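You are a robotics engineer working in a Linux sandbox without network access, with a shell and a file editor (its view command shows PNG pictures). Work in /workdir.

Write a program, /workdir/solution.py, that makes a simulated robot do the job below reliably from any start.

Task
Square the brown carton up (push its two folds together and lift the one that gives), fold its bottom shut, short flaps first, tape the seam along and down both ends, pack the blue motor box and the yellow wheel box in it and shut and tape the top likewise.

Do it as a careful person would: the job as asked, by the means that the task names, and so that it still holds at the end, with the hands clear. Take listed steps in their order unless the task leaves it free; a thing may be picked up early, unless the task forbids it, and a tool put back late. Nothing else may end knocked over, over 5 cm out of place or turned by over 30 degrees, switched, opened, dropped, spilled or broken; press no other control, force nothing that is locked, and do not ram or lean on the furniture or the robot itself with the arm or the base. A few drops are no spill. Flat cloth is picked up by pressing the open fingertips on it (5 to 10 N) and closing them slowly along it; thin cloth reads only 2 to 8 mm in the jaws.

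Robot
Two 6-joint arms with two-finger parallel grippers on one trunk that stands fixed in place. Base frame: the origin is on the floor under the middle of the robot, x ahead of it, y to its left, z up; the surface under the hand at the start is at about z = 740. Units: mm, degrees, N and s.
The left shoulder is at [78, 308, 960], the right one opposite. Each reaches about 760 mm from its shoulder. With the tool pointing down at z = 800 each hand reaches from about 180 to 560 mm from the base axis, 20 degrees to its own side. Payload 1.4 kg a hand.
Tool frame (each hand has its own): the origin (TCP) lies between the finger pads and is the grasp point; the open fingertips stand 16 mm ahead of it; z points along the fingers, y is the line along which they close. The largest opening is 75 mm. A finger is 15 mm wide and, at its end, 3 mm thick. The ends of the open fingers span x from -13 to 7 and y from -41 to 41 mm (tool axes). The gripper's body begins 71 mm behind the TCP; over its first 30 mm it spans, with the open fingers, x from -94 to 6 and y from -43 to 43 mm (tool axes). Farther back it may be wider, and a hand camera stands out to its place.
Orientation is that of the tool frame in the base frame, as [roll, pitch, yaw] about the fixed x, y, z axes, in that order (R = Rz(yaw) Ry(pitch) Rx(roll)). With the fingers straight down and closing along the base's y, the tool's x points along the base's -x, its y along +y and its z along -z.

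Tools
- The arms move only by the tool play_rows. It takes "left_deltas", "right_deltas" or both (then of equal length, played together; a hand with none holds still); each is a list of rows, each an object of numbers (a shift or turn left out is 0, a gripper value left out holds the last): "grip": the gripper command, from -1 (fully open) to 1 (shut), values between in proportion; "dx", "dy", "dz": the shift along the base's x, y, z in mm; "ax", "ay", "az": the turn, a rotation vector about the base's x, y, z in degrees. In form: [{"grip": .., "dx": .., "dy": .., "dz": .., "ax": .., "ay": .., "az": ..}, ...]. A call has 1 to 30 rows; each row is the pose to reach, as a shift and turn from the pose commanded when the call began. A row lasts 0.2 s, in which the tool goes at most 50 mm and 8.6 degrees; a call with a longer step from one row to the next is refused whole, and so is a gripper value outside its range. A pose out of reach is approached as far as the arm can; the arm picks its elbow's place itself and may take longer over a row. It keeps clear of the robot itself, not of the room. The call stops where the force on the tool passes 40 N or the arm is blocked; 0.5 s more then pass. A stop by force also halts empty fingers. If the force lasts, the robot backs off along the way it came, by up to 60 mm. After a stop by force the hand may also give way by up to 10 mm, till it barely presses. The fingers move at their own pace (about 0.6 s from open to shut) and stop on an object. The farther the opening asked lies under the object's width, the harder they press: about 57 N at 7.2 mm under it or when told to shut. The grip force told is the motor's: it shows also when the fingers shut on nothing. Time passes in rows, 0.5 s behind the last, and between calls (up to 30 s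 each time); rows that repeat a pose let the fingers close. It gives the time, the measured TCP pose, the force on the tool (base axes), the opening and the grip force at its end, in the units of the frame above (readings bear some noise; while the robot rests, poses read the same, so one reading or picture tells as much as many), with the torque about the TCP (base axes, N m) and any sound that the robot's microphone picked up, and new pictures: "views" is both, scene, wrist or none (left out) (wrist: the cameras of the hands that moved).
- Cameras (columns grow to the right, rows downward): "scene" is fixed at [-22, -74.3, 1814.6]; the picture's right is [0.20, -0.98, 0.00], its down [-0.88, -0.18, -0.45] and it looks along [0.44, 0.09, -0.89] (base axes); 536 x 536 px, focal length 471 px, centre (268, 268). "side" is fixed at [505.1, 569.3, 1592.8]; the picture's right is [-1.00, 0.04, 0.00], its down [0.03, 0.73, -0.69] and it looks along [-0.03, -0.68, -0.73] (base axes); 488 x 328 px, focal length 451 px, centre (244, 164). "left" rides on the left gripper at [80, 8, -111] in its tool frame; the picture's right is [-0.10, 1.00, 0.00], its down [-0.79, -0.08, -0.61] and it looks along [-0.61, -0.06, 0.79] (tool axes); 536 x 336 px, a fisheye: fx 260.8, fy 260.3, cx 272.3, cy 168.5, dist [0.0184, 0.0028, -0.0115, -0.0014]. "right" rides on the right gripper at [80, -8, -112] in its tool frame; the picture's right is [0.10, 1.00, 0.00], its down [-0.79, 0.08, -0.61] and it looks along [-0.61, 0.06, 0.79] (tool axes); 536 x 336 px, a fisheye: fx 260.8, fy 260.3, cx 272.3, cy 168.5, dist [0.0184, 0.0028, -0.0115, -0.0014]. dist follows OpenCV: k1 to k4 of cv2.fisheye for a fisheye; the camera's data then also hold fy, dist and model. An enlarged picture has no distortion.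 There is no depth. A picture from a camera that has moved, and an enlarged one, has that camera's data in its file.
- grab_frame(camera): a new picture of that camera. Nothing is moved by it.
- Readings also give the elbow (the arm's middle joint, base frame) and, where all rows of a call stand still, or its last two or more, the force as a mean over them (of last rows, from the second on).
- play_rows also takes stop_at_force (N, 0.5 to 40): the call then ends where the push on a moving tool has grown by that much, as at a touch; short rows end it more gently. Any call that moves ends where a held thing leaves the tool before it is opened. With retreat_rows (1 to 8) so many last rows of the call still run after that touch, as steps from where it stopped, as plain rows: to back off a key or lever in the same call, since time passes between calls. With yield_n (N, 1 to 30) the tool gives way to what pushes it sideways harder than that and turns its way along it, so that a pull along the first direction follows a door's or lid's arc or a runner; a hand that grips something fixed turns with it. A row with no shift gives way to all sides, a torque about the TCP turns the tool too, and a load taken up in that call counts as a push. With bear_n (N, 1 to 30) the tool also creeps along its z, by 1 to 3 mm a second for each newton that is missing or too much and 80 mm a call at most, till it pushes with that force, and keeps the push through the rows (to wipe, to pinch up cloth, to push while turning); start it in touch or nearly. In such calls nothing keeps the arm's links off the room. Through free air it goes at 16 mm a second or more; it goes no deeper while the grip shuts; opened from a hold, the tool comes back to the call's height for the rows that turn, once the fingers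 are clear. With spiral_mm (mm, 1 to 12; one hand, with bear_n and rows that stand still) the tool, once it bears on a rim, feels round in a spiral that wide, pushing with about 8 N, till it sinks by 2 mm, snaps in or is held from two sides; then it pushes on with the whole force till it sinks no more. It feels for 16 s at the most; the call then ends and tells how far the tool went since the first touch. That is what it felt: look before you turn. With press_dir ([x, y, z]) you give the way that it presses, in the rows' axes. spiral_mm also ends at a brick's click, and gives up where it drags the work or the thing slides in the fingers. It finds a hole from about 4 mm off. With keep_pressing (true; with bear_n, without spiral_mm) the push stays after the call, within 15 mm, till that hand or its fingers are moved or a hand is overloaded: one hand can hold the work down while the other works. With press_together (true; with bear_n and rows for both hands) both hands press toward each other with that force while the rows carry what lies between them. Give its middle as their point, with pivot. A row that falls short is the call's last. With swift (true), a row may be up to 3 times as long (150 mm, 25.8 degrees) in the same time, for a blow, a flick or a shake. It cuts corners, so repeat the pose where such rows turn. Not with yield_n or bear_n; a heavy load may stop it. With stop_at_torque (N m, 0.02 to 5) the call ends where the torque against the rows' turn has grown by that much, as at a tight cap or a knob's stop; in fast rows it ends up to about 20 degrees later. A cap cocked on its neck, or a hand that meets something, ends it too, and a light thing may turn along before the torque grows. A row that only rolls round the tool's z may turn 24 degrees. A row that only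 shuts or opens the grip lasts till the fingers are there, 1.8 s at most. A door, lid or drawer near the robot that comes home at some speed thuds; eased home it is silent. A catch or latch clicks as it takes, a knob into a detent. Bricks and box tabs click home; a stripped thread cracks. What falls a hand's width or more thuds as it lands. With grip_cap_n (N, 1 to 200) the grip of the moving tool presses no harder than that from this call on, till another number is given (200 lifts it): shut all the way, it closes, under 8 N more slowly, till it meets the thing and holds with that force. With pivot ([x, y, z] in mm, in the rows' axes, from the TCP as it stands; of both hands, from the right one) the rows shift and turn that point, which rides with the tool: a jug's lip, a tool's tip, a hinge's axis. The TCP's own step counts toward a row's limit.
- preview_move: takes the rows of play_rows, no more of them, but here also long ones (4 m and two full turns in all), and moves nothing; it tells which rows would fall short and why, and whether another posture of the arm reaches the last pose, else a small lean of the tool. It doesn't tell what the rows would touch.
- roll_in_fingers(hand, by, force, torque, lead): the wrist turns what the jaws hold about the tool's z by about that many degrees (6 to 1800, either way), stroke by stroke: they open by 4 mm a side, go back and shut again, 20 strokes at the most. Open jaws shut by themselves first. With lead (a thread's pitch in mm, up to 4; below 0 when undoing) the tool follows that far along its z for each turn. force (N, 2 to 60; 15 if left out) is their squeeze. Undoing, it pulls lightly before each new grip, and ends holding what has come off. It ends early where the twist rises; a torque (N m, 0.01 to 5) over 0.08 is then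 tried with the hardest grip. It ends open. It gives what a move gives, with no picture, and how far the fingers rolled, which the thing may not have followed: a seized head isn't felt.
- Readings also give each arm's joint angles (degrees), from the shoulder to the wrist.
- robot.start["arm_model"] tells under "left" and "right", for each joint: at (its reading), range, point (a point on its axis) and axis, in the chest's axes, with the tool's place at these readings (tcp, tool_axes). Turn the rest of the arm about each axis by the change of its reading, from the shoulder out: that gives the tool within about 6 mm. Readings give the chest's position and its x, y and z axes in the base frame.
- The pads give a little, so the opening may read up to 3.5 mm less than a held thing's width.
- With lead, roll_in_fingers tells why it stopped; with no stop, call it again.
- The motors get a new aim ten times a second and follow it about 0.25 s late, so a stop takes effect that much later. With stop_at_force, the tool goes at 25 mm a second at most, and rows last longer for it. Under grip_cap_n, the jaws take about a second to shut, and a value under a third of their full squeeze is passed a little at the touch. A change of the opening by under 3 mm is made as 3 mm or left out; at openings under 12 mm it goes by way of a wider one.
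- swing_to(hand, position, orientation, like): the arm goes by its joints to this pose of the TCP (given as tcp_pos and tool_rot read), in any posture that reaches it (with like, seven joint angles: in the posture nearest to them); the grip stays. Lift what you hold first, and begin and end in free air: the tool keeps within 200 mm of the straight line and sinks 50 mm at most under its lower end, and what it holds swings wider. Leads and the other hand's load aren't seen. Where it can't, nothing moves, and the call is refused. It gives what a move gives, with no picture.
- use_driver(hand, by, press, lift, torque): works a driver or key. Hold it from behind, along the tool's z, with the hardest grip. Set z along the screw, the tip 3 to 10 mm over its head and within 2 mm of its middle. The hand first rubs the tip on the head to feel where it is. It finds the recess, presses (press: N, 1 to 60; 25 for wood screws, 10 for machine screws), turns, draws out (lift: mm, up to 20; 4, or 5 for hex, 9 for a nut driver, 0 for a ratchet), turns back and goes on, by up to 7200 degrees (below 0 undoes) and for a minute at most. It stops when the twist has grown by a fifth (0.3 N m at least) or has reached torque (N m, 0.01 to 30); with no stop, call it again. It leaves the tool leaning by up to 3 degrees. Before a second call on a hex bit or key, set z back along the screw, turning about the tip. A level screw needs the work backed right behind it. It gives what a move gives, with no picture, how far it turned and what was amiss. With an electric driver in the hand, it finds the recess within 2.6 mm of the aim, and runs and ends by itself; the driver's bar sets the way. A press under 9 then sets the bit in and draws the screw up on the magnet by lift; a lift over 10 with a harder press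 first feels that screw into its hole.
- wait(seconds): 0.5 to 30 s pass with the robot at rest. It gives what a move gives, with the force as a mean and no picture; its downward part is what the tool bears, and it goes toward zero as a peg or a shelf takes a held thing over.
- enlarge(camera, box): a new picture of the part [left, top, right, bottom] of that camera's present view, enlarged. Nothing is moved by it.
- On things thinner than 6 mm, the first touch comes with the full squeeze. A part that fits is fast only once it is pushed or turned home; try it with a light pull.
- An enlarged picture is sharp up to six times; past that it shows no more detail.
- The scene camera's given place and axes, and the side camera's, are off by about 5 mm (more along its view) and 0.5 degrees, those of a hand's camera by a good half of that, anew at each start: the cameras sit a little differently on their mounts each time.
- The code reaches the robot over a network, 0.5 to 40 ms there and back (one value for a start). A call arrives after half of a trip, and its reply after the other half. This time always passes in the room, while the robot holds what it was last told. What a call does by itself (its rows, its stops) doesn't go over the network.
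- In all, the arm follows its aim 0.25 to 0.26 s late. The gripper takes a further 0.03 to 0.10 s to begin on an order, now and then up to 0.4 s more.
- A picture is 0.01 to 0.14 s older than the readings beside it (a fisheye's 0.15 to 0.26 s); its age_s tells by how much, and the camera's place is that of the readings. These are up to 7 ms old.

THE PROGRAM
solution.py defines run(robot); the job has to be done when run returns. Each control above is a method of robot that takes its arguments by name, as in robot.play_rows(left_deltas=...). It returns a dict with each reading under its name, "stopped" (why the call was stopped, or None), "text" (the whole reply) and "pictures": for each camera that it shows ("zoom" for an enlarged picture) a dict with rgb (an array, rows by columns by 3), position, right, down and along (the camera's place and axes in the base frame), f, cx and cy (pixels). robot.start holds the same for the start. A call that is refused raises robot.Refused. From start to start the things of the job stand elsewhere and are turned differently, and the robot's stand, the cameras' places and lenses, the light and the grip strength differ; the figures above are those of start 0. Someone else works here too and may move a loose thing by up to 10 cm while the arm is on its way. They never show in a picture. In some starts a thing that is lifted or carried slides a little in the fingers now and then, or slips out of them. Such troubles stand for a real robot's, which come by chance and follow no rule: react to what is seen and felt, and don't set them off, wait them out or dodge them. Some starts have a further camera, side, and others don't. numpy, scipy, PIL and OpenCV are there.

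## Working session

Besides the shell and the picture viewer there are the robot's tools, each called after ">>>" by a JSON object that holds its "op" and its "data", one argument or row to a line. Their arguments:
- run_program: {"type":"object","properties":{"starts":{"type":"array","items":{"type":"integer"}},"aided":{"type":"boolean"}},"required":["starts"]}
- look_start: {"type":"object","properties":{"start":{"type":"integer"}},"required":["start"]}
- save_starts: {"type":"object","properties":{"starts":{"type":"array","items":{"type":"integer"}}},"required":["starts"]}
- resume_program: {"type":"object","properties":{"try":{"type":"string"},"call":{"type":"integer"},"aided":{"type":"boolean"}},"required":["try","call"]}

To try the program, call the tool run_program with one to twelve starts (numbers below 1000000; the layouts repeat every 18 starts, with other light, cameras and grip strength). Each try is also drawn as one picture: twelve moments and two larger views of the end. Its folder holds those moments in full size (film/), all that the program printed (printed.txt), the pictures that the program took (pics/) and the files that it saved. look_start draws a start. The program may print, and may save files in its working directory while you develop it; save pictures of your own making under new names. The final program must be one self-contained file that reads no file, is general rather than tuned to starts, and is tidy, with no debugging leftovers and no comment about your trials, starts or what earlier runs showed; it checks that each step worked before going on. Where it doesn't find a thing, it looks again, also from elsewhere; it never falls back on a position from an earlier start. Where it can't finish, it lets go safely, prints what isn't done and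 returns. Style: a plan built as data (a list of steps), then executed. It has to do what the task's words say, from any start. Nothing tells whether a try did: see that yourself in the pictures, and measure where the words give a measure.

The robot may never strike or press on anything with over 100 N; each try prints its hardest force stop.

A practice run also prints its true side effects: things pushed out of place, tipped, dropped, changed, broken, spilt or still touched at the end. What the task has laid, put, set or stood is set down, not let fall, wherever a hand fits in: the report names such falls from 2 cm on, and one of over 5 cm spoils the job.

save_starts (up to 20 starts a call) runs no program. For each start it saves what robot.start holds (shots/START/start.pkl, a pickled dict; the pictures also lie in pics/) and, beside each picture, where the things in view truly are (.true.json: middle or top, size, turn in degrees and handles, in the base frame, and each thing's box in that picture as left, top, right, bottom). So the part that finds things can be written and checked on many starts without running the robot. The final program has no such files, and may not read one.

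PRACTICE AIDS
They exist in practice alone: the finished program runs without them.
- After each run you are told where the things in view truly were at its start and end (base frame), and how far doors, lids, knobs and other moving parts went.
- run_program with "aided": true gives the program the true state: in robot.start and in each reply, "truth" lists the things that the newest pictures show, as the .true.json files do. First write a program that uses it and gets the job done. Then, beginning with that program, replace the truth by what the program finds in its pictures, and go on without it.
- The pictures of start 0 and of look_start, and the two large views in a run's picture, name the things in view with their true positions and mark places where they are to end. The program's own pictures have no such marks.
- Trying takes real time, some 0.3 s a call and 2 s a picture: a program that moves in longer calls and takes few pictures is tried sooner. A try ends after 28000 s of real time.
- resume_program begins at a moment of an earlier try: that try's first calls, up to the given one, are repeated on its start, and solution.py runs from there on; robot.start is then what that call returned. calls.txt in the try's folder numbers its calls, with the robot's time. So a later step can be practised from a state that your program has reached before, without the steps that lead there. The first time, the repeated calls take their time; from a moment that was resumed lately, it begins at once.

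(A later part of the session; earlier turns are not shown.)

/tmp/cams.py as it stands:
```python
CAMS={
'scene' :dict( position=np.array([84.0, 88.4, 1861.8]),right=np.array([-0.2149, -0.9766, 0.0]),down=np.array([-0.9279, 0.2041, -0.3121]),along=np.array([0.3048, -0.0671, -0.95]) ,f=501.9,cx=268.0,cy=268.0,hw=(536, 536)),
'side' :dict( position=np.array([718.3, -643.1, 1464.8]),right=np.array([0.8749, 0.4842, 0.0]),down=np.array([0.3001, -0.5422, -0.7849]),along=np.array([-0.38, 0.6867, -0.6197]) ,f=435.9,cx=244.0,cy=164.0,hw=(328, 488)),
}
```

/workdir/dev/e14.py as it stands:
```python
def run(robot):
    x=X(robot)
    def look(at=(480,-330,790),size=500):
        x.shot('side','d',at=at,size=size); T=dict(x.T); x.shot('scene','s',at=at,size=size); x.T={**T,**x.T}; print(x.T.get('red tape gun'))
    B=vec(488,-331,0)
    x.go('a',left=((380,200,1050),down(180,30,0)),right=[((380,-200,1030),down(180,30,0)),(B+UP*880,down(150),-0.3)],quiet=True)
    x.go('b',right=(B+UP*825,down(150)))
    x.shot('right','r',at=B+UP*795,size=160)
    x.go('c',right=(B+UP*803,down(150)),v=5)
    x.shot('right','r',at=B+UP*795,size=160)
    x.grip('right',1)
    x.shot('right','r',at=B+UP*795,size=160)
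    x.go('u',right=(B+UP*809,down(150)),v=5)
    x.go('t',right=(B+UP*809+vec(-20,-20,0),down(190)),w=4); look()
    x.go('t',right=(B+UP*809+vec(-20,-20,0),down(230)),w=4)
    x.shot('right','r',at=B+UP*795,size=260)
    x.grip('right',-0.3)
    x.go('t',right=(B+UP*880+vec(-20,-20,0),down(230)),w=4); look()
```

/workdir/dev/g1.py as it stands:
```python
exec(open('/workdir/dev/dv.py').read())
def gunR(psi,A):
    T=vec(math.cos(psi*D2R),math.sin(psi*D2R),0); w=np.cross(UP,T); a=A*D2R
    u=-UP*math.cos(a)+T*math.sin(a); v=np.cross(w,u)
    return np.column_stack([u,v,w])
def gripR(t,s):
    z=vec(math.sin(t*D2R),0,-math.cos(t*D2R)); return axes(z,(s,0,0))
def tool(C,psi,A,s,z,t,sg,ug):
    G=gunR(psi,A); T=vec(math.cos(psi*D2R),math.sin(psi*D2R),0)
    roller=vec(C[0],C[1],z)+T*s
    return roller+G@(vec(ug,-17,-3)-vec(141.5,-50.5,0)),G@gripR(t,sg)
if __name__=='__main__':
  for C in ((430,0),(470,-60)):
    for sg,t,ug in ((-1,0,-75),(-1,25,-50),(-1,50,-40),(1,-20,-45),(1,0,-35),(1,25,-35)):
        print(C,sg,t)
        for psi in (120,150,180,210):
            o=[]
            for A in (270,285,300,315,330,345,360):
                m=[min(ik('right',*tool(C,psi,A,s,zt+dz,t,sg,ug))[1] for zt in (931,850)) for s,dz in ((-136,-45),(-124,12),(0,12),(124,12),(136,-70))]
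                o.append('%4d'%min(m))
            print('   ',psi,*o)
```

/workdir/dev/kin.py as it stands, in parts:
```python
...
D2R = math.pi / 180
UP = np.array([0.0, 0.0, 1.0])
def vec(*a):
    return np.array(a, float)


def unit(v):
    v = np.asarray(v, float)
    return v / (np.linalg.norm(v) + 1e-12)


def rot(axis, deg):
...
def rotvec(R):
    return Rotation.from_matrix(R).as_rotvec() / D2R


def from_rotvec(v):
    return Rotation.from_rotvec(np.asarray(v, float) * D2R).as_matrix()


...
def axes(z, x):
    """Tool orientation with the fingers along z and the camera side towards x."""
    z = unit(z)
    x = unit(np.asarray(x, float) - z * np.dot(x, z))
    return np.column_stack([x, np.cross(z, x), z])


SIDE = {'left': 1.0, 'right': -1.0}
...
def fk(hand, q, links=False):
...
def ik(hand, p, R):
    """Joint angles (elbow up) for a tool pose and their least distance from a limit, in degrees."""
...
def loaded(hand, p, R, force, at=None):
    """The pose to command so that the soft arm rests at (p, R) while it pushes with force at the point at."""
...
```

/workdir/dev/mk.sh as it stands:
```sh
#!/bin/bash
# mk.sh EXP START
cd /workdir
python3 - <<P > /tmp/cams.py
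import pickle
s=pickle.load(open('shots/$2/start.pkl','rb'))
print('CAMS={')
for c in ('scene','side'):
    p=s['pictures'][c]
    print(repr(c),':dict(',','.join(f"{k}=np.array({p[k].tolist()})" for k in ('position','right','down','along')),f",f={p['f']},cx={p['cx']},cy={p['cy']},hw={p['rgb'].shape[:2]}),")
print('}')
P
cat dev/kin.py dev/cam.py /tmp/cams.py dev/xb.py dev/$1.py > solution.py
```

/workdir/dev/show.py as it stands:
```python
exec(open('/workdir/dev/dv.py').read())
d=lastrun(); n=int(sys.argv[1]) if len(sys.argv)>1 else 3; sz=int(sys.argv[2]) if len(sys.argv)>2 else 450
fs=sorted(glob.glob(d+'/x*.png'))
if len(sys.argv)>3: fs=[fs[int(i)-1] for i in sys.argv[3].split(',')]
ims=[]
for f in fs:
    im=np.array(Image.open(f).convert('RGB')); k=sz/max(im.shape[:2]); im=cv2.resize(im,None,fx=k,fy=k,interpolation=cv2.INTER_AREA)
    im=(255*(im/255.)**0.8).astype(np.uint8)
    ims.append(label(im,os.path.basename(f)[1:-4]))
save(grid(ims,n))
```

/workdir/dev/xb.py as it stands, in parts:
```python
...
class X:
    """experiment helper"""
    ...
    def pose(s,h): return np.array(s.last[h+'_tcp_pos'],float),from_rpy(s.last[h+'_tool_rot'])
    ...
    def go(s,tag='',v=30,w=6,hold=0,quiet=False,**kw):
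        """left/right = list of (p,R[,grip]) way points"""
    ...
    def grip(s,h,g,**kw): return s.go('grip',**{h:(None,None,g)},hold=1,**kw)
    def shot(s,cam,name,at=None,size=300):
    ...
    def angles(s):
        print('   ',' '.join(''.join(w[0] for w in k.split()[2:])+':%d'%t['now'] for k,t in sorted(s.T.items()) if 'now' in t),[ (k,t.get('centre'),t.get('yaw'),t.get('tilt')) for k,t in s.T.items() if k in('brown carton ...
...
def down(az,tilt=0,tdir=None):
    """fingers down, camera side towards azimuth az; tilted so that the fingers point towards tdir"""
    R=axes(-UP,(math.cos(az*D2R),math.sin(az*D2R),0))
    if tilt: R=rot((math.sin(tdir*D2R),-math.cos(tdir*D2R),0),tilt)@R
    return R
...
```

>>> {"op": "resume_program", "data": {
  "try": "031_start9",
  "call": 101,
  "aided": true
}}

```text
start 9: the program ran to its end; ended at 243 s after 21 calls; force stops 0; side effects: none; picture: runs/032_start9/film.png
truly, at the start (base frame, mm): blue motor box middle [545.0, 365.0, 764.0], turned -132.0 degrees; brown carton inside top [385.0, 85.0, 828.0], turned -90.0 degrees; yellow wheel box middle [311.0, 380.0, 760.0], turned 75.0 degrees; red tape gun middle [454.0, -346.0, 769.0], turned 10.0 degrees; brown carton right bottom flap middle [340.0, -120.0, 745.0], turned to -0.0 degrees (shut 90.0, open 0.0); brown carton right wall middle [430.0, -120.0, 745.0], turned to 2.0 degrees (shut 90.0, open 0.0); brown carton back bottom flap middle [336.0, -85.0, 752.0], turned to 0.0 degrees (shut 90.0, open 0.0); brown carton back wall middle [430.0, -85.0, 752.0], turned to 178.0 degrees (shut 90.0, open 0.0); brown carton right top flap middle [520.0, -120.0, 745.0], turned to -0.0 degrees (shut 90.0, open 0.0); brown carton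 back top flap middle [524.0, -85.0, 752.0], turned to 0.0 degrees (shut 90.0, open 0.0)
truly, at the end (base frame, mm): brown carton middle [438.0, 94.0, 876.0], turned -179.0 degrees; blue motor box middle [545.0, 365.0, 764.0], turned -132.0 degrees; brown carton inside top [439.0, 7.0, 921.0], turned -179.0 degrees; yellow wheel box middle [311.0, 380.0, 760.0], turned 75.0 degrees; red tape gun middle [475.0, -389.0, 769.0], turned 90.0 degrees; brown carton front bottom flap middle [438.0, 59.0, 953.0], turned to 53.4 degrees (shut 90.0, open 0.0); brown carton right bottom flap middle [360.0, 6.0, 925.0], turned to 87.6 degrees (shut 90.0, open 0.0); brown carton left bottom flap middle [518.0, 8.0, 925.0], turned to 87.6 degrees (shut 90.0, open 0.0); brown carton right wall middle [317.0, 6.0, 876.0], turned to 89.9 degrees (shut 90.0, open 0.0); brown carton back bottom flap middle [439.0, -45.0, 953.0], turned to 53.3 degrees (shut 90.0, open 0.0); brown carton back wall middle [440.0, -80.0, 876.0], turned to 90.1 degrees (shut 90.0, open 0.0); brown carton back top flap middle [440.0, -79.0, 783.0], turned to 0.5 degrees (shut 90.0, open 0.0); brown carton front top flap middle [438.0, 94.0, 783.0], turned to 0.5 degrees (shut 90.0, open 0.0); brown carton left wall middle [561.0, 9.0, 876.0], turned to 89.9 degrees (shut 90.0, open 0.0); brown carton right top flap middle [317.0, 6.0, 787.0], turned to -0.0 degrees (shut 90.0, open 0.0); brown carton left top flap middle [560.0, 9.0, 787.0], turned to 1.0 degrees (shut 90.0, open 0.0)
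truly, parts that move: brown carton right bottom flap turns from 90 (shut) to 0 (open) degrees: -0 at the start, -0 to 90 on the way, 87.6 at the end; brown carton right wall turns from 90 (shut) to 0 (open) degrees: 2 at the start, 2 to 90.4 on the way, 89.9 at the end; brown carton back bottom flap turns from 90 (shut) to 0 (open) degrees: 0 at the start, -1.1 to 90.3 on the way, 53.3 at the end; brown carton back wall turns from 90 (shut) to 0 (open) degrees: 178 at the start, 89.6 to 178 on the way, 90.1 at the end; brown carton right top flap turns from 90 (shut) to 0 (open) degrees: -0 at the start, -0 to -0 on the way, -0 at the end; brown carton back top flap turns from 90 (shut) to 0 (open) degrees: 0 at the start, 0 to 1 on the way, 0.5 at the end; brown carton front bottom flap turns from 90 (shut) to 0 (open) degrees: -1.4 at the start, -1.4 to 90.3 on the way, 53.4 at the end; brown carton left bottom flap turns from 90 (shut) to 0 (open) degrees: 85.8 at the start, 85.8 to 90 on the way, 87.6 at the end
b |r p[ 489.8 -330.1  826.4] e[1.8 0.9 1.4] r[ 0.3 -0.3  0. ] F[-0.3 -0.3  1.6] w48.9 stops so far: 2, the hardest at 47 N
c |r p[ 488.5 -330.5  809.3] e[0.5 0.5 6.3] r[ 0.2 -0.2 -0.1] F[ 4.4 -1.   6.7] w48.9 stops so far: 2, the hardest at 47 N
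grip |r p[ 487.2 -331.4  808.9] e[-0.8 -0.4  5.9] r[ 0.2  0.1 -0.1] F[-4.3  0.3  6.2] w27.0 stops so far: 2, the hardest at 47 N
u |r p[ 488.  -331.7  810.4] e[ 0.  -0.7  1.4] r[ 0.1  0.  -0.1] F[-4.3  0.6 -3.1] w27.0 stops so far: 2, the hardest at 47 N
t |r p[ 466.8 -351.4  810.7] e[-1.2 -0.4  1.7] r[ 0.3  0.5 -0.9] F[ 3.6 -0.3 -1. ] w27.0 stops so far: 2, the hardest at 47 N
{'name': 'red tape gun', 'centre': [449.0, -385.0, 769.0], 'size': [307.0, 125.0, 58.0], 'yaw': 49.0, 'tilt': 0, 'foot_top_z': [740.0, 798.0], 'handles': [[400.0, -467.0, 769.0]]}
t |r p[ 467.1 -350.6  810.7] e[-0.9  0.4  1.7] r[ 0.6  0.7 -0.5] F[ 1.1  0.1 -2.7] w27.0 stops so far: 2, the hardest at 47 N
grip |r p[ 467.4 -350.8  810.9] e[-0.6  0.2  1.9] r[ 0.2  0.5 -0.2] F[-4.1 -0.1 -0.8] w49.2 stops so far: 2, the hardest at 47 N
t |r p[ 468.1 -350.5  881.6] e[0.1 0.5 1.6] r[ 0.2  0.4 -0.1] F[-3.8  0.2 -0.9] w49.2 stops so far: 2, the hardest at 47 N
{'name': 'red tape gun', 'centre': [475.0, -389.0, 769.0], 'size': [307.0, 125.0, 58.0], 'yaw': 90.0, 'tilt': 0, 'foot_top_z': [740.0, 798.0], 'handles': [[491.0, -482.0, 769.0]]}
```

```bash
cd /workdir; python3 dev/show.py 4 400
```

```text
(no output)
```

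View /workdir/v/a.png

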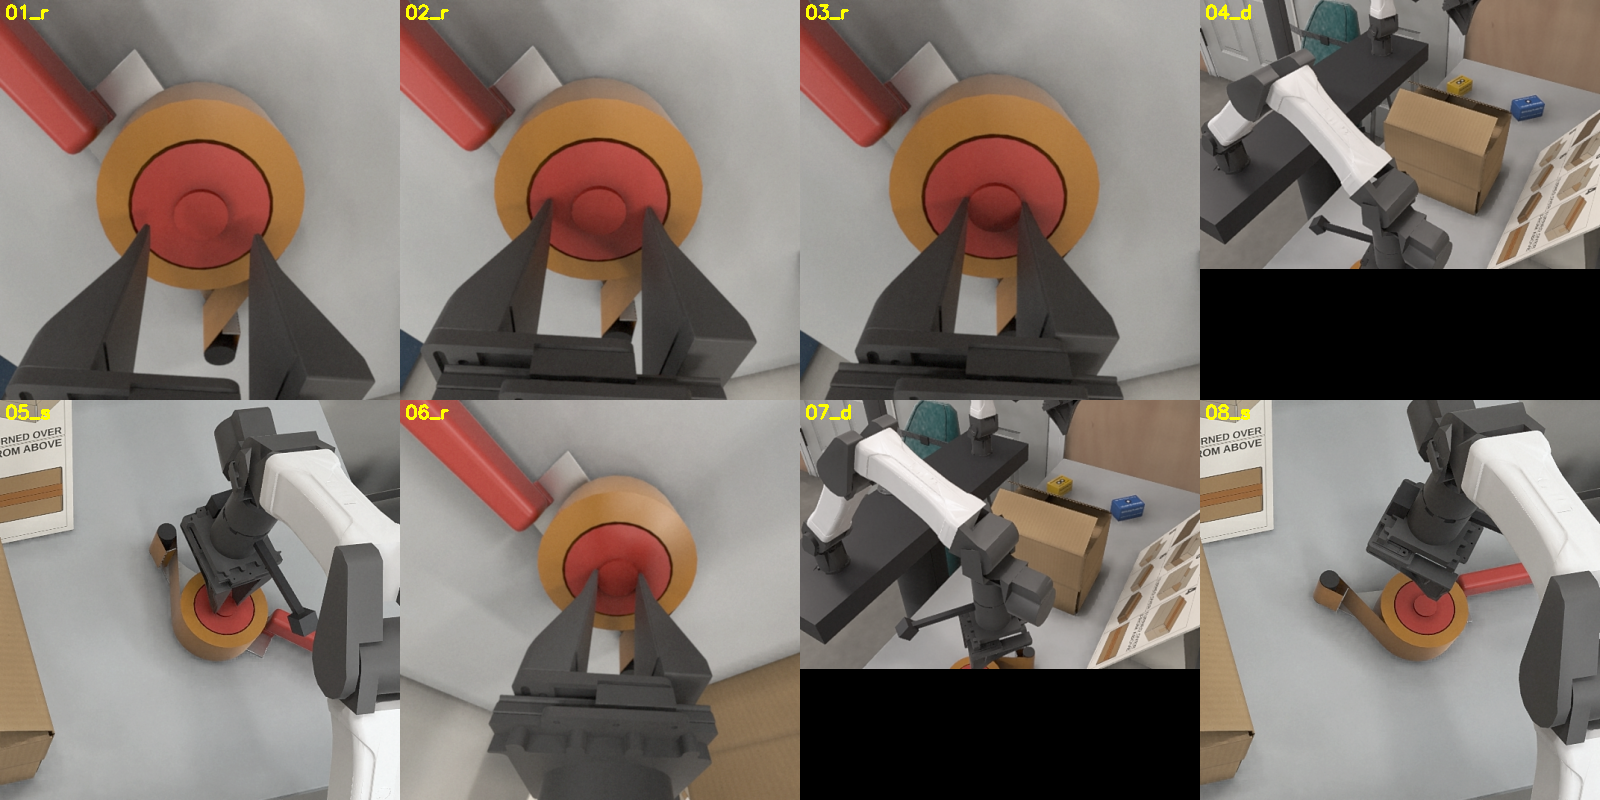

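```bash
cd /workdir
tail -1 runs/032_start9/calls.txt
cat > dev/gun.py <<'P'
def gunR(psi,A):
    T=vec(math.cos(psi*D2R),math.sin(psi*D2R),0); w=np.cross(UP,T); a=A*D2R
    u=-UP*math.cos(a)+T*math.sin(a); v=np.cross(w,u)
    return np.column_stack([u,v,w])
def gripR(t,s=1):
    z=vec(math.sin(t*D2R),0,-math.cos(t*D2R)); return axes(z,(s,0,0))
GRIP=vec(-42,-17,-3); ROLLER=vec(141.5,-50.5,0); GT=22
def hold(C,a,along,over,F,pitch=25,gap=0,zt=931):
    """left hand lying across the seam; a = direction towards the left"""
    z=unit(-a*math.cos(pitch*D2R)-UP*math.sin(pitch*D2R)); R=axes(z,-UP); T=np.cross(UP,a)
    P=C+T*along-a*over+UP*(zt+gap)
    return (*loaded('left',P-R@vec(7,0,16),R,-UP*F,P),1)
P
cat > dev/e15.py <<'P'
def run(robot):
    x=X(robot)
    def look(at=(436,8,900),size=500):
        x.shot('side','d',at=at,size=size); T=dict(x.T); x.shot('scene','s',at=at,size=size); x.T={**T,**x.T}; x.angles()
    C=vec(439,7,0); a=vec(0,1,0); n=vec(1,0,0)
    def lf(h,phi,s_=60,gap=0,F=3,t=40,pitch=20):
        s=SIDE[h]; i=-s*a
        z=unit(-UP+i*math.tan(t*D2R)+n*math.tan(pitch*D2R)); R=axes(z,-n if h=='right' else -UP)
        e=UP*math.cos(phi*D2R)+i*math.sin(phi*D2R); m=i*math.cos(phi*D2R)-UP*math.sin(phi*D2R)
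        P=C-i*85+UP*927+e*s_-m*(6+gap)-n*25
        if h=='left': R=axes(-a*math.cos(25*D2R)-UP*math.sin(25*D2R),-UP); P=P-R[:,0]*5*math.sin(phi*D2R)
        return (*loaded(h,P-R[:,2]*16,R,m*F,P),1)
    def both(*ws): return {h:[lf(h,*w) for w in ws] for h in SIDE}
    x.go('a',right=((400,-200,1000),down(180,20,0)),quiet=True)
    x.go('a',**both((45,50,40,0)),quiet=True)
    x.go('b',**both((45,50,0,0),(60,50),(75,50),(92,50,0,5)),v=8)
    x.go('h',left=[hold(C,a,25,-10,1,gap=2),hold(C,a,25,14,1,gap=2),hold(C,a,25,14,12)],v=8); look()
    x.go('r',right=[lf('right',90,50,40,0),((400,-250,1000),down(180,20,0),0)],quiet=True); look()
    G=rot(UP,90); g=vec(475,-389,769); R=G@gripR(GT); p=g+G@GRIP
    x.go('g',right=[(p+UP*110,R,-0.2),(p,R)])
    x.shot('right','r')
    x.grip('right',1)
    x.go('g',right=(p+UP*100,R),v=15,hold=3); look(p,600)
    x.shot('right','r')
    Gn=gunR(180,330); roller=C+vec(124+12+25,0,1000)
    x.go('g',right=[(p+UP*300,R),(roller+Gn@(GRIP-ROLLER),Gn@gripR(GT))],hold=3); look((500,0,1000),600); print(x.T.get('red tape gun'))
    x.shot('right','r')
P
sed -i 's#dev/xb.py dev/\$1.py#dev/xb.py dev/gun.py dev/$1.py#' dev/mk.sh
bash dev/mk.sh e15 9
python3 - <<'P'
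exec(open('/workdir/dev/dv.py').read()); exec(open('/workdir/dev/gun.py').read())
G=rot(UP,90); g=vec(475,-389,769); R=G@gripR(GT); p=g+G@GRIP
for h in (0,110,300): print(ik('right',p+UP*h,R))
C=vec(439,7,0)
Gn=gunR(180,330); roller=C+vec(124+12+25,0,1000)
print(ik('right',roller+Gn@(GRIP-ROLLER),Gn@gripR(GT)))
print(ik('left',*hold(C,vec(0,1,0),25,14,12)[:2]))
P
```

```text
122 243.0 s enlarge
(array([-28.5,  68.8,  53.3,  68.8,  70.8,  59.7]), 18.238599452632332)
(array([-28.5,  62.1,  41.1,  87.7,  70.8,  59.7]), np.float64(0.27477637405476685))
(array([-28.5,  56.9,  13.8, 120.2,  70.8,  59.7]), -37.86734128167291)
(array([ 22.1,  38.9,  31.4,  51.5,  37.9, -58. ]), 3.652622199926486)
(array([ 24.8,  20.8, 109. ,  15.6,  39.1, -42.4]), np.float64(37.08481329230669))
```

```bash
cd /workdir; cat >> dev/gun.py <<'P'
def jpath(h,A,B,n=12):
    qa,qb=ik(h,*A[:2])[0],ik(h,*B[:2])[0]; oa=A[0]-fk(h,qa)[0]; ob=B[0]-fk(h,qb)[0]
    return [fk(h,qa+(qb-qa)*k/n) for k in range(1,n)]+[B]
def gtool(roller,psi,A):
    Gn=gunR(psi,A); return roller+Gn@(GRIP-ROLLER),Gn@gripR(GT)
P
python3 - <<'P'
s=open('/workdir/dev/e15.py').read()
s=s[:s.index("    Gn=gunR(180,330)")]
s+='''    x.go('g',right=jpath('right',x.cmd['right'],gtool(vec(560,-180,920),180,330))+[gtool(vec(595,7,930),180,330)],hold=3); look((500,0,1000),600); print(x.T.get('red tape gun'))
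    x.shot('right','r')
'''
s=s.replace("(p+UP*110,R,-0.2)","(p+UP*90,R,-0.2)").replace("p+UP*100","p+UP*80")
open('/workdir/dev/e15.py','w').write(s)
exec(open('/workdir/dev/dv.py').read()); exec(open('/workdir/dev/gun.py').read())
G=rot(UP,90); g=vec(475,-389,769); R=G@gripR(GT); p=g+G@GRIP
for p_,R_ in jpath('right',(p+UP*80,R),gtool(vec(560,-180,920),180,330)):
    print(p_,p_+R_@gripR(GT).T@(ROLLER-GRIP),ik('right',p_,R_)[1])
print(ik('right',*gtool(vec(595,7,930),180,330)))
P
bash dev/mk.sh e15 9
```

```text
[ 495.3 -408.4  868.9] [ 484.2 -222.5  879.7] 8.286226015137856
[ 496.9 -387.3  890.1] [ 441.4 -209.4  899.1] 10.011221816995146
[ 497.6 -367.3  909.7] [ 402.4 -206.9  907. ] 11.73621761885262
[ 498.1 -348.3  927.9] [ 371.9 -212.9  904.6] 13.461213420709953
[ 499.  -329.7  945.2] [ 353.7 -224.2  894.3] 15.186209222567356
[ 500.6 -310.9  962.2] [ 350.3 -237.2  879.6] 16.91120502442479
[ 502.7 -291.4  979.7] [ 362.4 -248.2  864.5] 18.636200826282106
[ 504.9 -270.8  998.4] [ 388.8 -253.5  853.4] 20.361196628139496
[ 506.4 -249.  1019.1] [ 426.6 -250.3  850.4] 22.086192429996856
[ 506.4 -225.8 1042. ] [ 471.4 -237.   859.1] 23.811188231854217
[ 503.7 -201.6 1067.6] [ 517.8 -213.2  881.9] 23.15942149265848
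[ 497.3 -177.  1095.7] [ 560. -180.  920.] 19.01230789921145
(array([ 22.3,  27.7,  66.9,  27.1,  38.1, -57.8]), 32.63440310616432)
```

>>> {"op": "resume_program", "data": {
  "try": "032_start9",
  "call": 122,
  "aided": true
}}

```text
start 9: the program ran to its end; ended at 278 s after 21 calls; force stops 0; side effects: carton is still touched; carton back bottom is still touched; tape gun is still touched; carton front bottom is still touched; picture: runs/033_start9/film.png
truly, at the start (base frame, mm): blue motor box middle [545.0, 365.0, 764.0], turned -132.0 degrees; brown carton inside top [385.0, 85.0, 828.0], turned -90.0 degrees; yellow wheel box middle [311.0, 380.0, 760.0], turned 75.0 degrees; red tape gun middle [454.0, -346.0, 769.0], turned 10.0 degrees; brown carton right bottom flap middle [340.0, -120.0, 745.0], turned to -0.0 degrees (shut 90.0, open 0.0); brown carton right wall middle [430.0, -120.0, 745.0], turned to 2.0 degrees (shut 90.0, open 0.0); brown carton back bottom flap middle [336.0, -85.0, 752.0], turned to 0.0 degrees (shut 90.0, open 0.0); brown carton back wall middle [430.0, -85.0, 752.0], turned to 178.0 degrees (shut 90.0, open 0.0); brown carton right top flap middle [520.0, -120.0, 745.0], turned to -0.0 degrees (shut 90.0, open 0.0); brown carton back top flap middle [524.0, -85.0, 752.0], turned to 0.0 degrees (shut 90.0, open 0.0)
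truly, at the end (base frame, mm): brown carton middle [424.0, 133.0, 876.0], turned -166.0 degrees; blue motor box middle [545.0, 365.0, 764.0], turned -132.0 degrees; brown carton inside top [444.0, 49.0, 921.0], turned -166.0 degrees; yellow wheel box middle [311.0, 380.0, 760.0], turned 75.0 degrees; brown carton back bottom flap middle [448.0, 5.0, 927.0], turned to 90.3 degrees (shut 90.0, open 0.0); brown carton right bottom flap middle [365.0, 28.0, 923.0], turned to 90.0 degrees (shut 90.0, open 0.0); red tape gun middle [566.0, -24.0, 1050.0], turned -24.0 degrees; brown carton back wall middle [459.0, -37.0, 876.0], turned to 92.3 degrees (shut 90.0, open 0.0); brown carton front bottom flap middle [434.0, 93.0, 938.0], turned to 74.8 degrees (shut 90.0, open 0.0); brown carton right wall middle [323.0, 19.0, 876.0], turned to 87.7 degrees (shut 90.0, open 0.0); brown carton left bottom flap middle [517.0, 68.0, 923.0], turned to 90.0 degrees (shut 90.0, open 0.0); brown carton back top flap middle [459.0, -40.0, 783.0], turned to -4.0 degrees (shut 90.0, open 0.0); brown carton left wall middle [560.0, 77.0, 876.0], turned to 87.7 degrees (shut 90.0, open 0.0); brown carton right top flap middle [323.0, 19.0, 786.0], turned to -0.0 degrees (shut 90.0, open 0.0); brown carton front top flap middle [425.0, 128.0, 782.0], turned to 7.0 degrees (shut 90.0, open 0.0); brown carton left top flap middle [559.0, 77.0, 786.0], turned to 1.0 degrees (shut 90.0, open 0.0)
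truly, parts that move: brown carton right bottom flap turns from 90 (shut) to 0 (open) degrees: -0 at the start, -0 to 90 on the way, 90 at the end; brown carton right wall turns from 90 (shut) to 0 (open) degrees: 2 at the start, 2 to 89.9 on the way, 87.7 at the end; brown carton back bottom flap turns from 90 (shut) to 0 (open) degrees: 0 at the start, 0 to 90.3 on the way, 90.3 at the end; brown carton back wall turns from 90 (shut) to 0 (open) degrees: 178 at the start, 90.1 to 178 on the way, 92.3 at the end; brown carton right top flap turns from 90 (shut) to 0 (open) degrees: -0 at the start, -0 to -0 on the way, -0 at the end; brown carton back top flap turns from 90 (shut) to 0 (open) degrees: 0 at the start, -4 to 0.5 on the way, -4 at the end; brown carton front bottom flap turns from 90 (shut) to 0 (open) degrees: 53.4 at the start, 53.4 to 90.3 on the way, 74.8 at the end; brown carton left bottom flap turns from 90 (shut) to 0 (open) degrees: 87.6 at the start, 87.6 to 90 on the way, 90 at the end
b |l p[412.8  56.1 940.8] e[ 2.5 -4.3 11.3] r[-2.6 -2.  -1.3] F[2.9 1.  6.9] w0.0 |r p[406.  -41.1 939.7] e[1.6 4.2 9.5] r[ 2.4 -0.8  0.4] F[-2.7 -2.2  6.4] w0.0 stops so far: 2, the hardest at 47 N
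h |l p[414.8   6.5 937.1] e[ 12.5 -14.   26.3] r[-6.6 -5.8 -2.9] F[ 0.3  0.3 13.4] w0.0 stops so far: 2, the hardest at 47 N
    bbf:90 btf:0 bw:90 fbf:84 ftf:1 lbf:90 ltf:1 lw:89 rbf:90 rtf:0 rw:89 [('brown carton', [438.0, 96.0, 876.0], -179.0, 90)]
    bbf:90 btf:0 bw:90 fbf:84 ftf:1 lbf:90 ltf:1 lw:89 rbf:90 rtf:0 rw:89 [('brown carton', [438.0, 96.0, 876.0], -179.0, 90)]
g |r p[ 492.3 -433.3  766.3] e[ 0.3 -2.3  0.3] r[-0.2 -0.   0.3] F[ 0.3 -0.3  1.3] w45.0 stops so far: 2, the hardest at 47 N
grip |r p[ 490.8 -432.5  765.7] e[-1.2 -1.5 -0.3] r[-0.1  0.4 -0.1] F[-3.9  2.4  0.5] w21.9 stops so far: 2, the hardest at 47 N
g |r p[ 495.2 -440.   839.2] e[ 3.2 -9.  -6.8] r[-2.3 -0.3  0.5] F[-1.5 -0.2 -5. ] w21.9 stops so far: 2, the hardest at 47 N
    bbf:90 btf:0 bw:90 fbf:84 ftf:1 lbf:90 ltf:1 lw:89 rbf:90 rtf:0 rw:89 [('brown carton', [438.0, 96.0, 876.0], -179.0, 90)]
g |r p[ 534.4   -6.9 1085.2] e[  2.1 -16.9 -20.5] r[-4.4  3.8 -4.5] F[-4.  -6.1 -5.5] w21.9 stops so far: 2, the hardest at 47 N
    bbf:90 btf:-4 bw:92 fbf:74 ftf:7 lbf:90 ltf:1 lw:87 rbf:90 rtf:0 rw:87 [('brown carton', [424.0, 133.0, 876.0], -166.0, 90)]
{'name': 'red tape gun', 'centre': [566.0, -24.0, 1050.0], 'size': [307.0, 125.0, 58.0], 'yaw': -24.0, 'tilt': 82, 'foot_top_z': [882.0, 1218.0], 'handles': [[512.0, -6.0, 1126.0]]}
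```

```bash
cd /workdir; python3 dev/show.py 4 400
```

```text
(no output)
```

View /workdir/v/a.png

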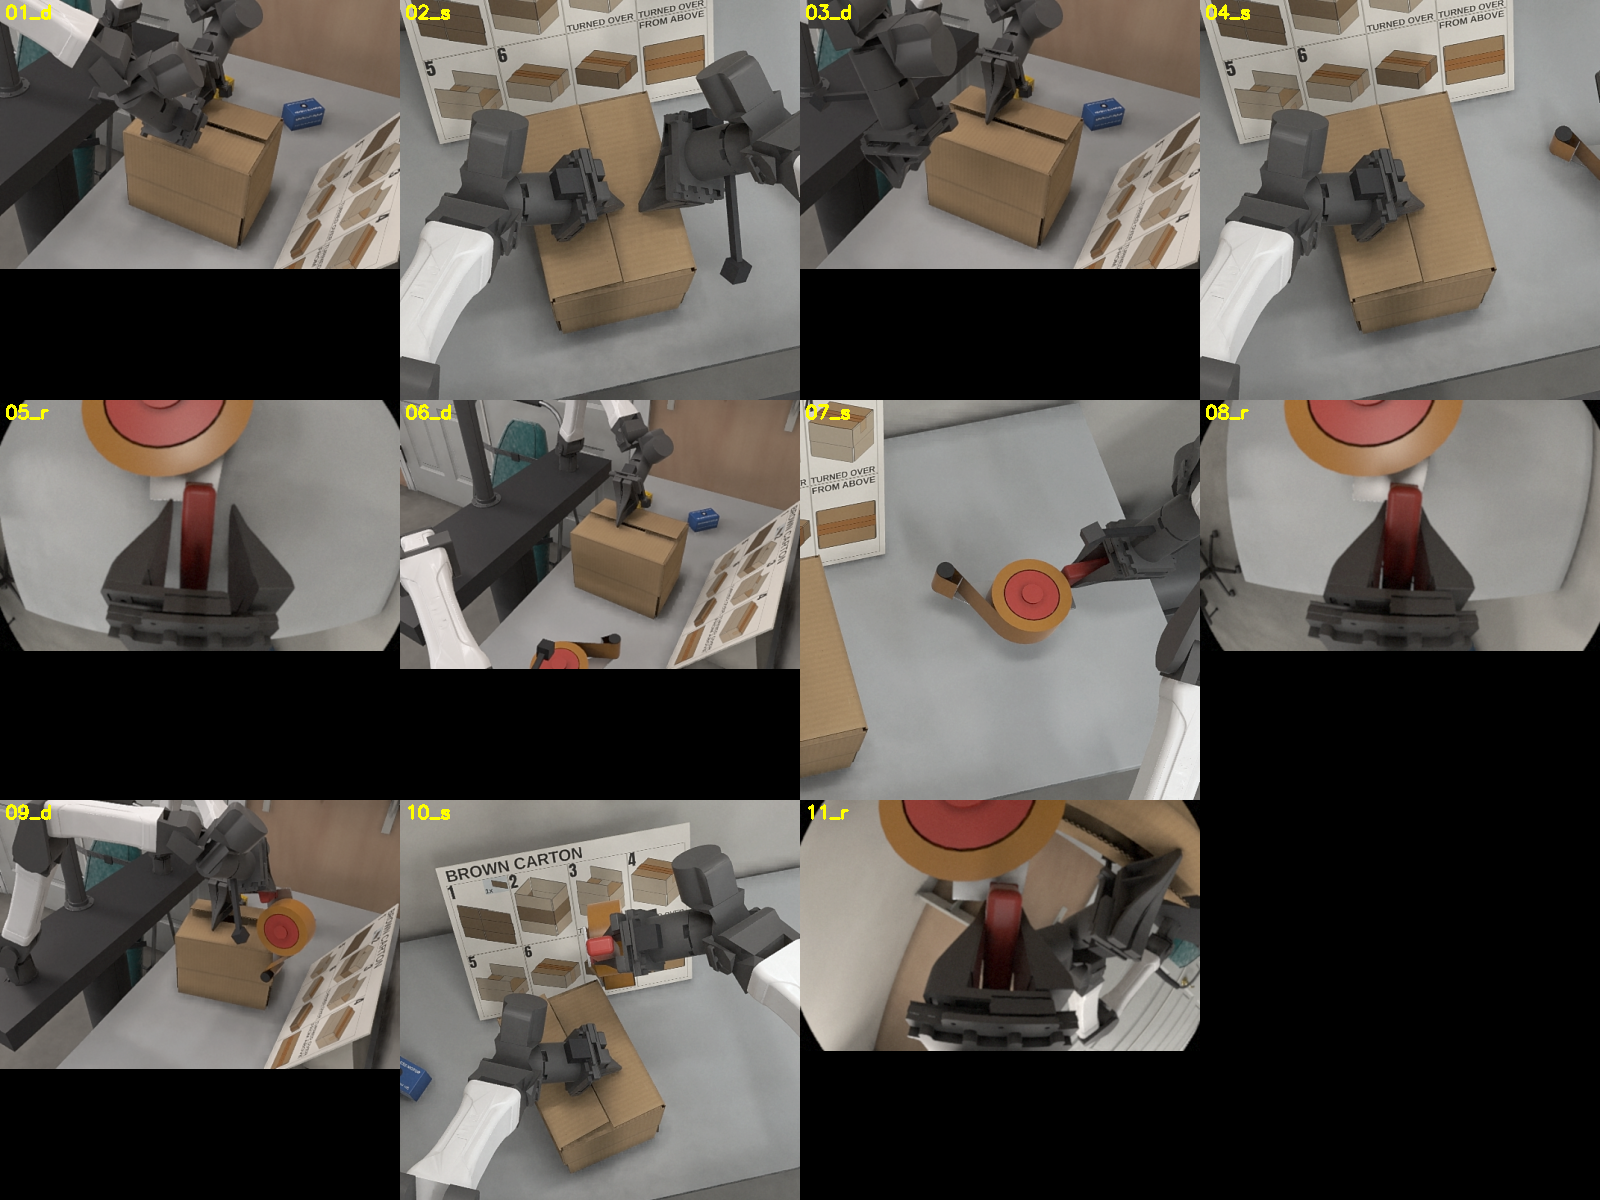

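```bash
cd /workdir; cat runs/033_start9/calls.txt | tail -22 | tr '\n' ';'; python3 - <<'P'
exec(open('/workdir/dev/dv.py').read()); exec(open('/workdir/dev/gun.py').read())
G=rot(UP,90); g=vec(475,-389,769); R=G@gripR(GT); p=g+G@GRIP+UP*80
e=vec(3.2,-9,-6.8); r=vec(-2.3,-.3,.5)
pm,Rm=p+e,from_rotvec(r)@R
for W in (3,4,5):
  for cu in (0,20,40):
    com=pm+Rm@gripR(GT).T@(vec(cu,0,0)-GRIP)
    pc,Rc=loaded('right',pm,Rm,UP*W,com); print(W,cu,pm-pc,rotvec(Rm@Rc.T))
p,R=gtool(vec(595,7,930),180,330)
e=vec(2.1,-16.9,-20.5); r=vec(-4.4,3.8,-4.5)
pm,Rm=p+e,from_rotvec(r)@R
for W in (4,5,6):
  for cu in (0,20,40):
    com=pm+Rm@gripR(GT).T@(vec(cu,0,0)-GRIP)
    pc,Rc=loaded('right',pm,Rm,UP*W,com); print(W,cu,pm-pc,rotvec(Rm@Rc.T))
print(pm+Rm@gripR(GT).T@(-GRIP),pm+Rm@gripR(GT).T@(vec(-94,-17,0)-GRIP),pm+Rm@gripR(GT).T@(ROLLER-GRIP))
P
```

```text
122 243.0 s enlarge;123 245.3 s play_rows;124 249.1 s play_rows;125 252.4 s play_rows;126 255.5 s play_rows;127 255.5 s enlarge;128 255.6 s enlarge;129 258.2 s play_rows;130 258.3 s enlarge;131 258.3 s enlarge;132 263.0 s play_rows;133 263.0 s grab_frame;134 264.4 s play_rows;135 266.8 s play_rows;136 266.8 s enlarge;137 266.8 s enlarge;138 267.0 s grab_frame;139 273.6 s play_rows;140 277.3 s play_rows;141 277.3 s enlarge;142 277.4 s enlarge;143 277.6 s grab_frame;3 0 [-0.1 -3.8 -5.7] [-1.3  0.2  0.3]
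3 20 [ 0.  -4.4 -6. ] [-1.6  0.1  0.4]
3 40 [ 0.1 -5.  -6.4] [-1.8  0.1  0.4]
4 0 [-0.1 -5.  -7.6] [-1.8  0.2  0.4]
4 20 [ 0.  -5.8 -8.1] [-2.1  0.2  0.5]
4 40 [ 0.2 -6.7 -8.5] [-2.4  0.2  0.5]
5 0 [-0.1 -6.3 -9.6] [-2.2  0.3  0.5]
5 20 [  0.   -7.3 -10.1] [-2.6  0.2  0.6]
5 40 [  0.2  -8.3 -10.7] [-3.   0.2  0.7]
4 0 [ -5.1  -3.5 -18.4] [-1.5  4.4 -1. ]
4 20 [ -5.5  -3.5 -18.9] [-1.5  4.7 -1.1]
4 40 [ -6.   -3.5 -19.4] [-1.4  5.  -1.1]
5 0 [ -6.2  -4.3 -23.1] [-1.9  5.5 -1.3]
5 20 [ -6.7  -4.3 -23.7] [-1.8  5.9 -1.3]
5 40 [ -7.3  -4.3 -24.3] [-1.8  6.2 -1.4]
6 0 [ -7.2  -5.1 -27.9] [-2.2  6.6 -1.5]
6 20 [ -7.9  -5.1 -28.6] [-2.2  7.  -1.6]
6 40 [ -8.5  -5.1 -29.3] [-2.1  7.5 -1.6]
[ 567.7  -14.8 1055.4] [ 511.4   -4.4 1131.8] [584.4 -28.  906.7]
```

```bash
cd /workdir; cat >> dev/gun.py <<'P'
def gcmd(roller,psi,A,F=(0,0,0)):
    p,R=gtool(roller,psi,A); Gn=gunR(psi,A)
    p1,R1=loaded('right',p,R,UP*4.0,roller+Gn@(vec(25,0,0)-ROLLER))
    p2,R2=loaded('right',p,R,F,roller)
    return p1+p2-p,R2@R.T@R1
def groller(x):
    p,R=x.pose('right'); G=R@gripR(GT).T
    return p+G@(ROLLER-GRIP),G
def ginfo(x):
    r,G=groller(x); t=x.T.get('red tape gun',{})
    print('    roller',r,'A %.0f'%(180+math.degrees(math.acos(G[2,0]))),'ctr',r-G@ROLLER,t.get('centre'),'hdl',r+G@(vec(-94,-17,0)-ROLLER),t.get('handles'),[k for k in x.T if 'tape' in k and 'gun' not in k])
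P
cat > dev/e16.py <<'P'
def run(robot):
    x=X(robot)
    def look(at=(520,8,920),size=300):
        x.shot('scene','s',at=at,size=size+200); T=dict(x.T); x.shot('side','d',at=at,size=size); x.T={**T,**x.T}; x.angles(); ginfo(x)
    C=vec(439,7,0); a=vec(0,1,0); T=vec(-1,0,0)
    x.cmd['left']=hold(C,a,25,14,12)[:2]
    x.go('g',right=jpath('right',x.cmd['right'],gcmd(vec(560,-180,960),180,330))+[gcmd(vec(600,7,965),180,330),gcmd(vec(600,7,885),180,330)],hold=2); look()
    def g(s,z,nrm,F,A=330,pull=(0,0,0)): return gcmd(C+T*s+UP*z+vec(*nrm)*12,180,A,-vec(*nrm)*F+pull)
    x.go('w',right=[g(-124,885,-T,0),g(-124,885,-T,4)],v=5,hold=2); look()
    x.go('w',right=[g(-124,915,-T,4)],v=5,hold=2); look()
    x.go('w',right=[g(-124,931,-T,4),g(-124,931,unit(UP-T),4),g(-124,931,UP,4),g(-100,931,UP,4)],v=5,hold=2); look()
    x.go('w',right=[g(-20,931,UP,4)],v=8,hold=2); look()
P
bash dev/mk.sh e16 9
```

```text
(no output)
```

>>> {"op": "resume_program", "data": {
  "try": "033_start9",
  "call": 135,
  "aided": true
}}

```text
start 9: the program ran to its end; ended at 290 s after 16 calls; force stops 0; side effects: carton back bottom is still touched; tape gun is still touched; carton front bottom is still touched; picture: runs/034_start9/film.png
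truly, at the start (base frame, mm): blue motor box middle [545.0, 365.0, 764.0], turned -132.0 degrees; brown carton inside top [385.0, 85.0, 828.0], turned -90.0 degrees; yellow wheel box middle [311.0, 380.0, 760.0], turned 75.0 degrees; red tape gun middle [454.0, -346.0, 769.0], turned 10.0 degrees; brown carton right bottom flap middle [340.0, -120.0, 745.0], turned to -0.0 degrees (shut 90.0, open 0.0); brown carton right wall middle [430.0, -120.0, 745.0], turned to 2.0 degrees (shut 90.0, open 0.0); brown carton back bottom flap middle [336.0, -85.0, 752.0], turned to 0.0 degrees (shut 90.0, open 0.0); brown carton back wall middle [430.0, -85.0, 752.0], turned to 178.0 degrees (shut 90.0, open 0.0); brown carton right top flap middle [520.0, -120.0, 745.0], turned to -0.0 degrees (shut 90.0, open 0.0); brown carton back top flap middle [524.0, -85.0, 752.0], turned to 0.0 degrees (shut 90.0, open 0.0)
truly, at the end (base frame, mm): brown carton middle [433.0, 97.0, 876.0], turned -179.0 degrees; blue motor box middle [545.0, 365.0, 764.0], turned -132.0 degrees; brown carton inside top [435.0, 10.0, 921.0], turned -179.0 degrees; yellow wheel box middle [311.0, 380.0, 760.0], turned 75.0 degrees; brown carton back bottom flap middle [436.0, -34.0, 927.0], turned to 90.3 degrees (shut 90.0, open 0.0); brown carton right bottom flap middle [356.0, 9.0, 923.0], turned to 90.0 degrees (shut 90.0, open 0.0); brown carton front bottom flap middle [434.0, 54.0, 932.0], turned to 82.8 degrees (shut 90.0, open 0.0); red tape gun middle [453.0, -7.0, 1095.0], turned -14.0 degrees; brown carton back wall middle [437.0, -77.0, 876.0], turned to 89.9 degrees (shut 90.0, open 0.0); brown carton right wall middle [313.0, 7.0, 876.0], turned to 90.1 degrees (shut 90.0, open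 0.0); brown carton left bottom flap middle [514.0, 11.0, 923.0], turned to 90.0 degrees (shut 90.0, open 0.0); brown carton left wall middle [557.0, 12.0, 876.0], turned to 90.1 degrees (shut 90.0, open 0.0); brown carton back top flap middle [437.0, -77.0, 783.0], turned to -0.4 degrees (shut 90.0, open 0.0); brown carton right top flap middle [313.0, 8.0, 786.0], turned to -0.0 degrees (shut 90.0, open 0.0); brown carton front top flap middle [433.0, 96.0, 783.0], turned to 1.5 degrees (shut 90.0, open 0.0); brown carton left top flap middle [556.0, 12.0, 787.0], turned to 1.0 degrees (shut 90.0, open 0.0)
truly, parts that move: brown carton right bottom flap turns from 90 (shut) to 0 (open) degrees: -0 at the start, -0 to 90 on the way, 90 at the end; brown carton right wall turns from 90 (shut) to 0 (open) degrees: 2 at the start, 2 to 90.1 on the way, 90.1 at the end; brown carton back bottom flap turns from 90 (shut) to 0 (open) degrees: 0 at the start, 0 to 90.3 on the way, 90.3 at the end; brown carton back wall turns from 90 (shut) to 0 (open) degrees: 178 at the start, 89.9 to 178 on the way, 89.9 at the end; brown carton right top flap turns from 90 (shut) to 0 (open) degrees: -0 at the start, -0 to -0 on the way, -0 at the end; brown carton back top flap turns from 90 (shut) to 0 (open) degrees: 0 at the start, -1.5 to 0.5 on the way, -0.4 at the end; brown carton front bottom flap turns from 90 (shut) to 0 (open) degrees: 53.4 at the start, 53.4 to 90.3 on the way, 82.8 at the end; brown carton left bottom flap turns from 90 (shut) to 0 (open) degrees: 87.6 at the start, 87.6 to 90 on the way, 90 at the end
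g |r p[ 532.5   16.  1070.8] e[-10.1   2.5 -10.2] r[-3.7  6.2 -2.5] F[-3.4 -0.8 -6. ] w21.9 stops so far: 2, the hardest at 47 N
    bbf:90 btf:0 bw:90 fbf:84 ftf:1 lbf:90 ltf:1 lw:89 rbf:90 rtf:0 rw:89 [('brown carton', [438.0, 96.0, 876.0], -179.0, 90)]
    roller [591.7   4.9 894.2] A 331 ctr [ 567.6   11.1 1042.4] [564.0, 10.0, 1035.0] hdl [ 507.3   15.3 1116.4] [[505.0, 14.0, 1110.0]] []
w |r p[ 512.1   17.3 1076.5] e[14.3  1.7  8.9] r[-3.6 -4.8 -4.1] F[ 0.3 -0.8 -4.3] w21.9 stops so far: 2, the hardest at 47 N
    bbf:90 btf:0 bw:90 fbf:83 ftf:1 lbf:90 ltf:1 lw:89 rbf:90 rtf:0 rw:89 [('brown carton', [434.0, 97.0, 876.0], -179.0, 90)]
    roller [577.9   7.1 902.2] A 329 ctr [ 548.2   12.1 1049.4] [548.0, 8.0, 1044.0] hdl [ 485.2   16.5 1121.1] [[486.0, 13.0, 1116.0]] []
w |r p[ 510.1   17.  1103.1] e[12.6  1.5  5. ] r[-4.  -4.3 -3.8] F[ 0.6 -0.4 -5.7] w21.9 heard: rip stops so far: 2, the hardest at 47 N
    bbf:90 btf:0 bw:90 fbf:83 ftf:1 lbf:90 ltf:1 lw:89 rbf:90 rtf:0 rw:89 [('brown carton', [434.0, 97.0, 876.0], -179.0, 90)]
    roller [574.6   6.  928.4] A 329 ctr [ 546.    11.8 1075.8] [546.0, 8.0, 1070.0] hdl [ 483.5   16.4 1147.9] [[484.0, 13.0, 1142.0]] []
w |r p[ 479.8   12.1 1121.8] e[5.4 2.7 3.3] r[-3.5 -0.8 -3.6] F[ 4.  -0.7  0. ] w21.9 stops so far: 2, the hardest at 47 N
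    bbf:90 btf:-1 bw:89 fbf:84 ftf:2 lbf:90 ltf:1 lw:90 rbf:90 rtf:0 rw:90 [('brown carton', [433.0, 99.0, 876.0], -179.0, 90)]
    roller [542.8  -5.9 947.1] A 329 ctr [ 515.3    5.1 1094.4] [514.0, 1.0, 1089.0] hdl [ 453.5   13.6 1166.7] [[454.0, 10.0, 1162.0]] []
w |r p[ 415.7    6.3 1125.5] e[21.2 -2.9  6.9] r[-4.  -4.7 -7.1] F[11.6  1.6 -3.3] w21.9 stops so far: 2, the hardest at 47 N
    bbf:90 btf:0 bw:89 fbf:82 ftf:1 lbf:90 ltf:1 lw:90 rbf:90 rtf:0 rw:90 [('brown carton', [433.0, 97.0, 876.0], -179.0, 90)]
    roller [489.5 -17.4 955.8] A 325 ctr [ 452.6   -3.1 1100.7] [453.0, -7.0, 1095.0] hdl [ 386.5    9.9 1168.5] [[388.0, 6.0, 1163.0]] []
```

```bash
cd /workdir; python3 dev/show.py 3 520 2,4,6,8,10,9
```

```text
(no output)
```

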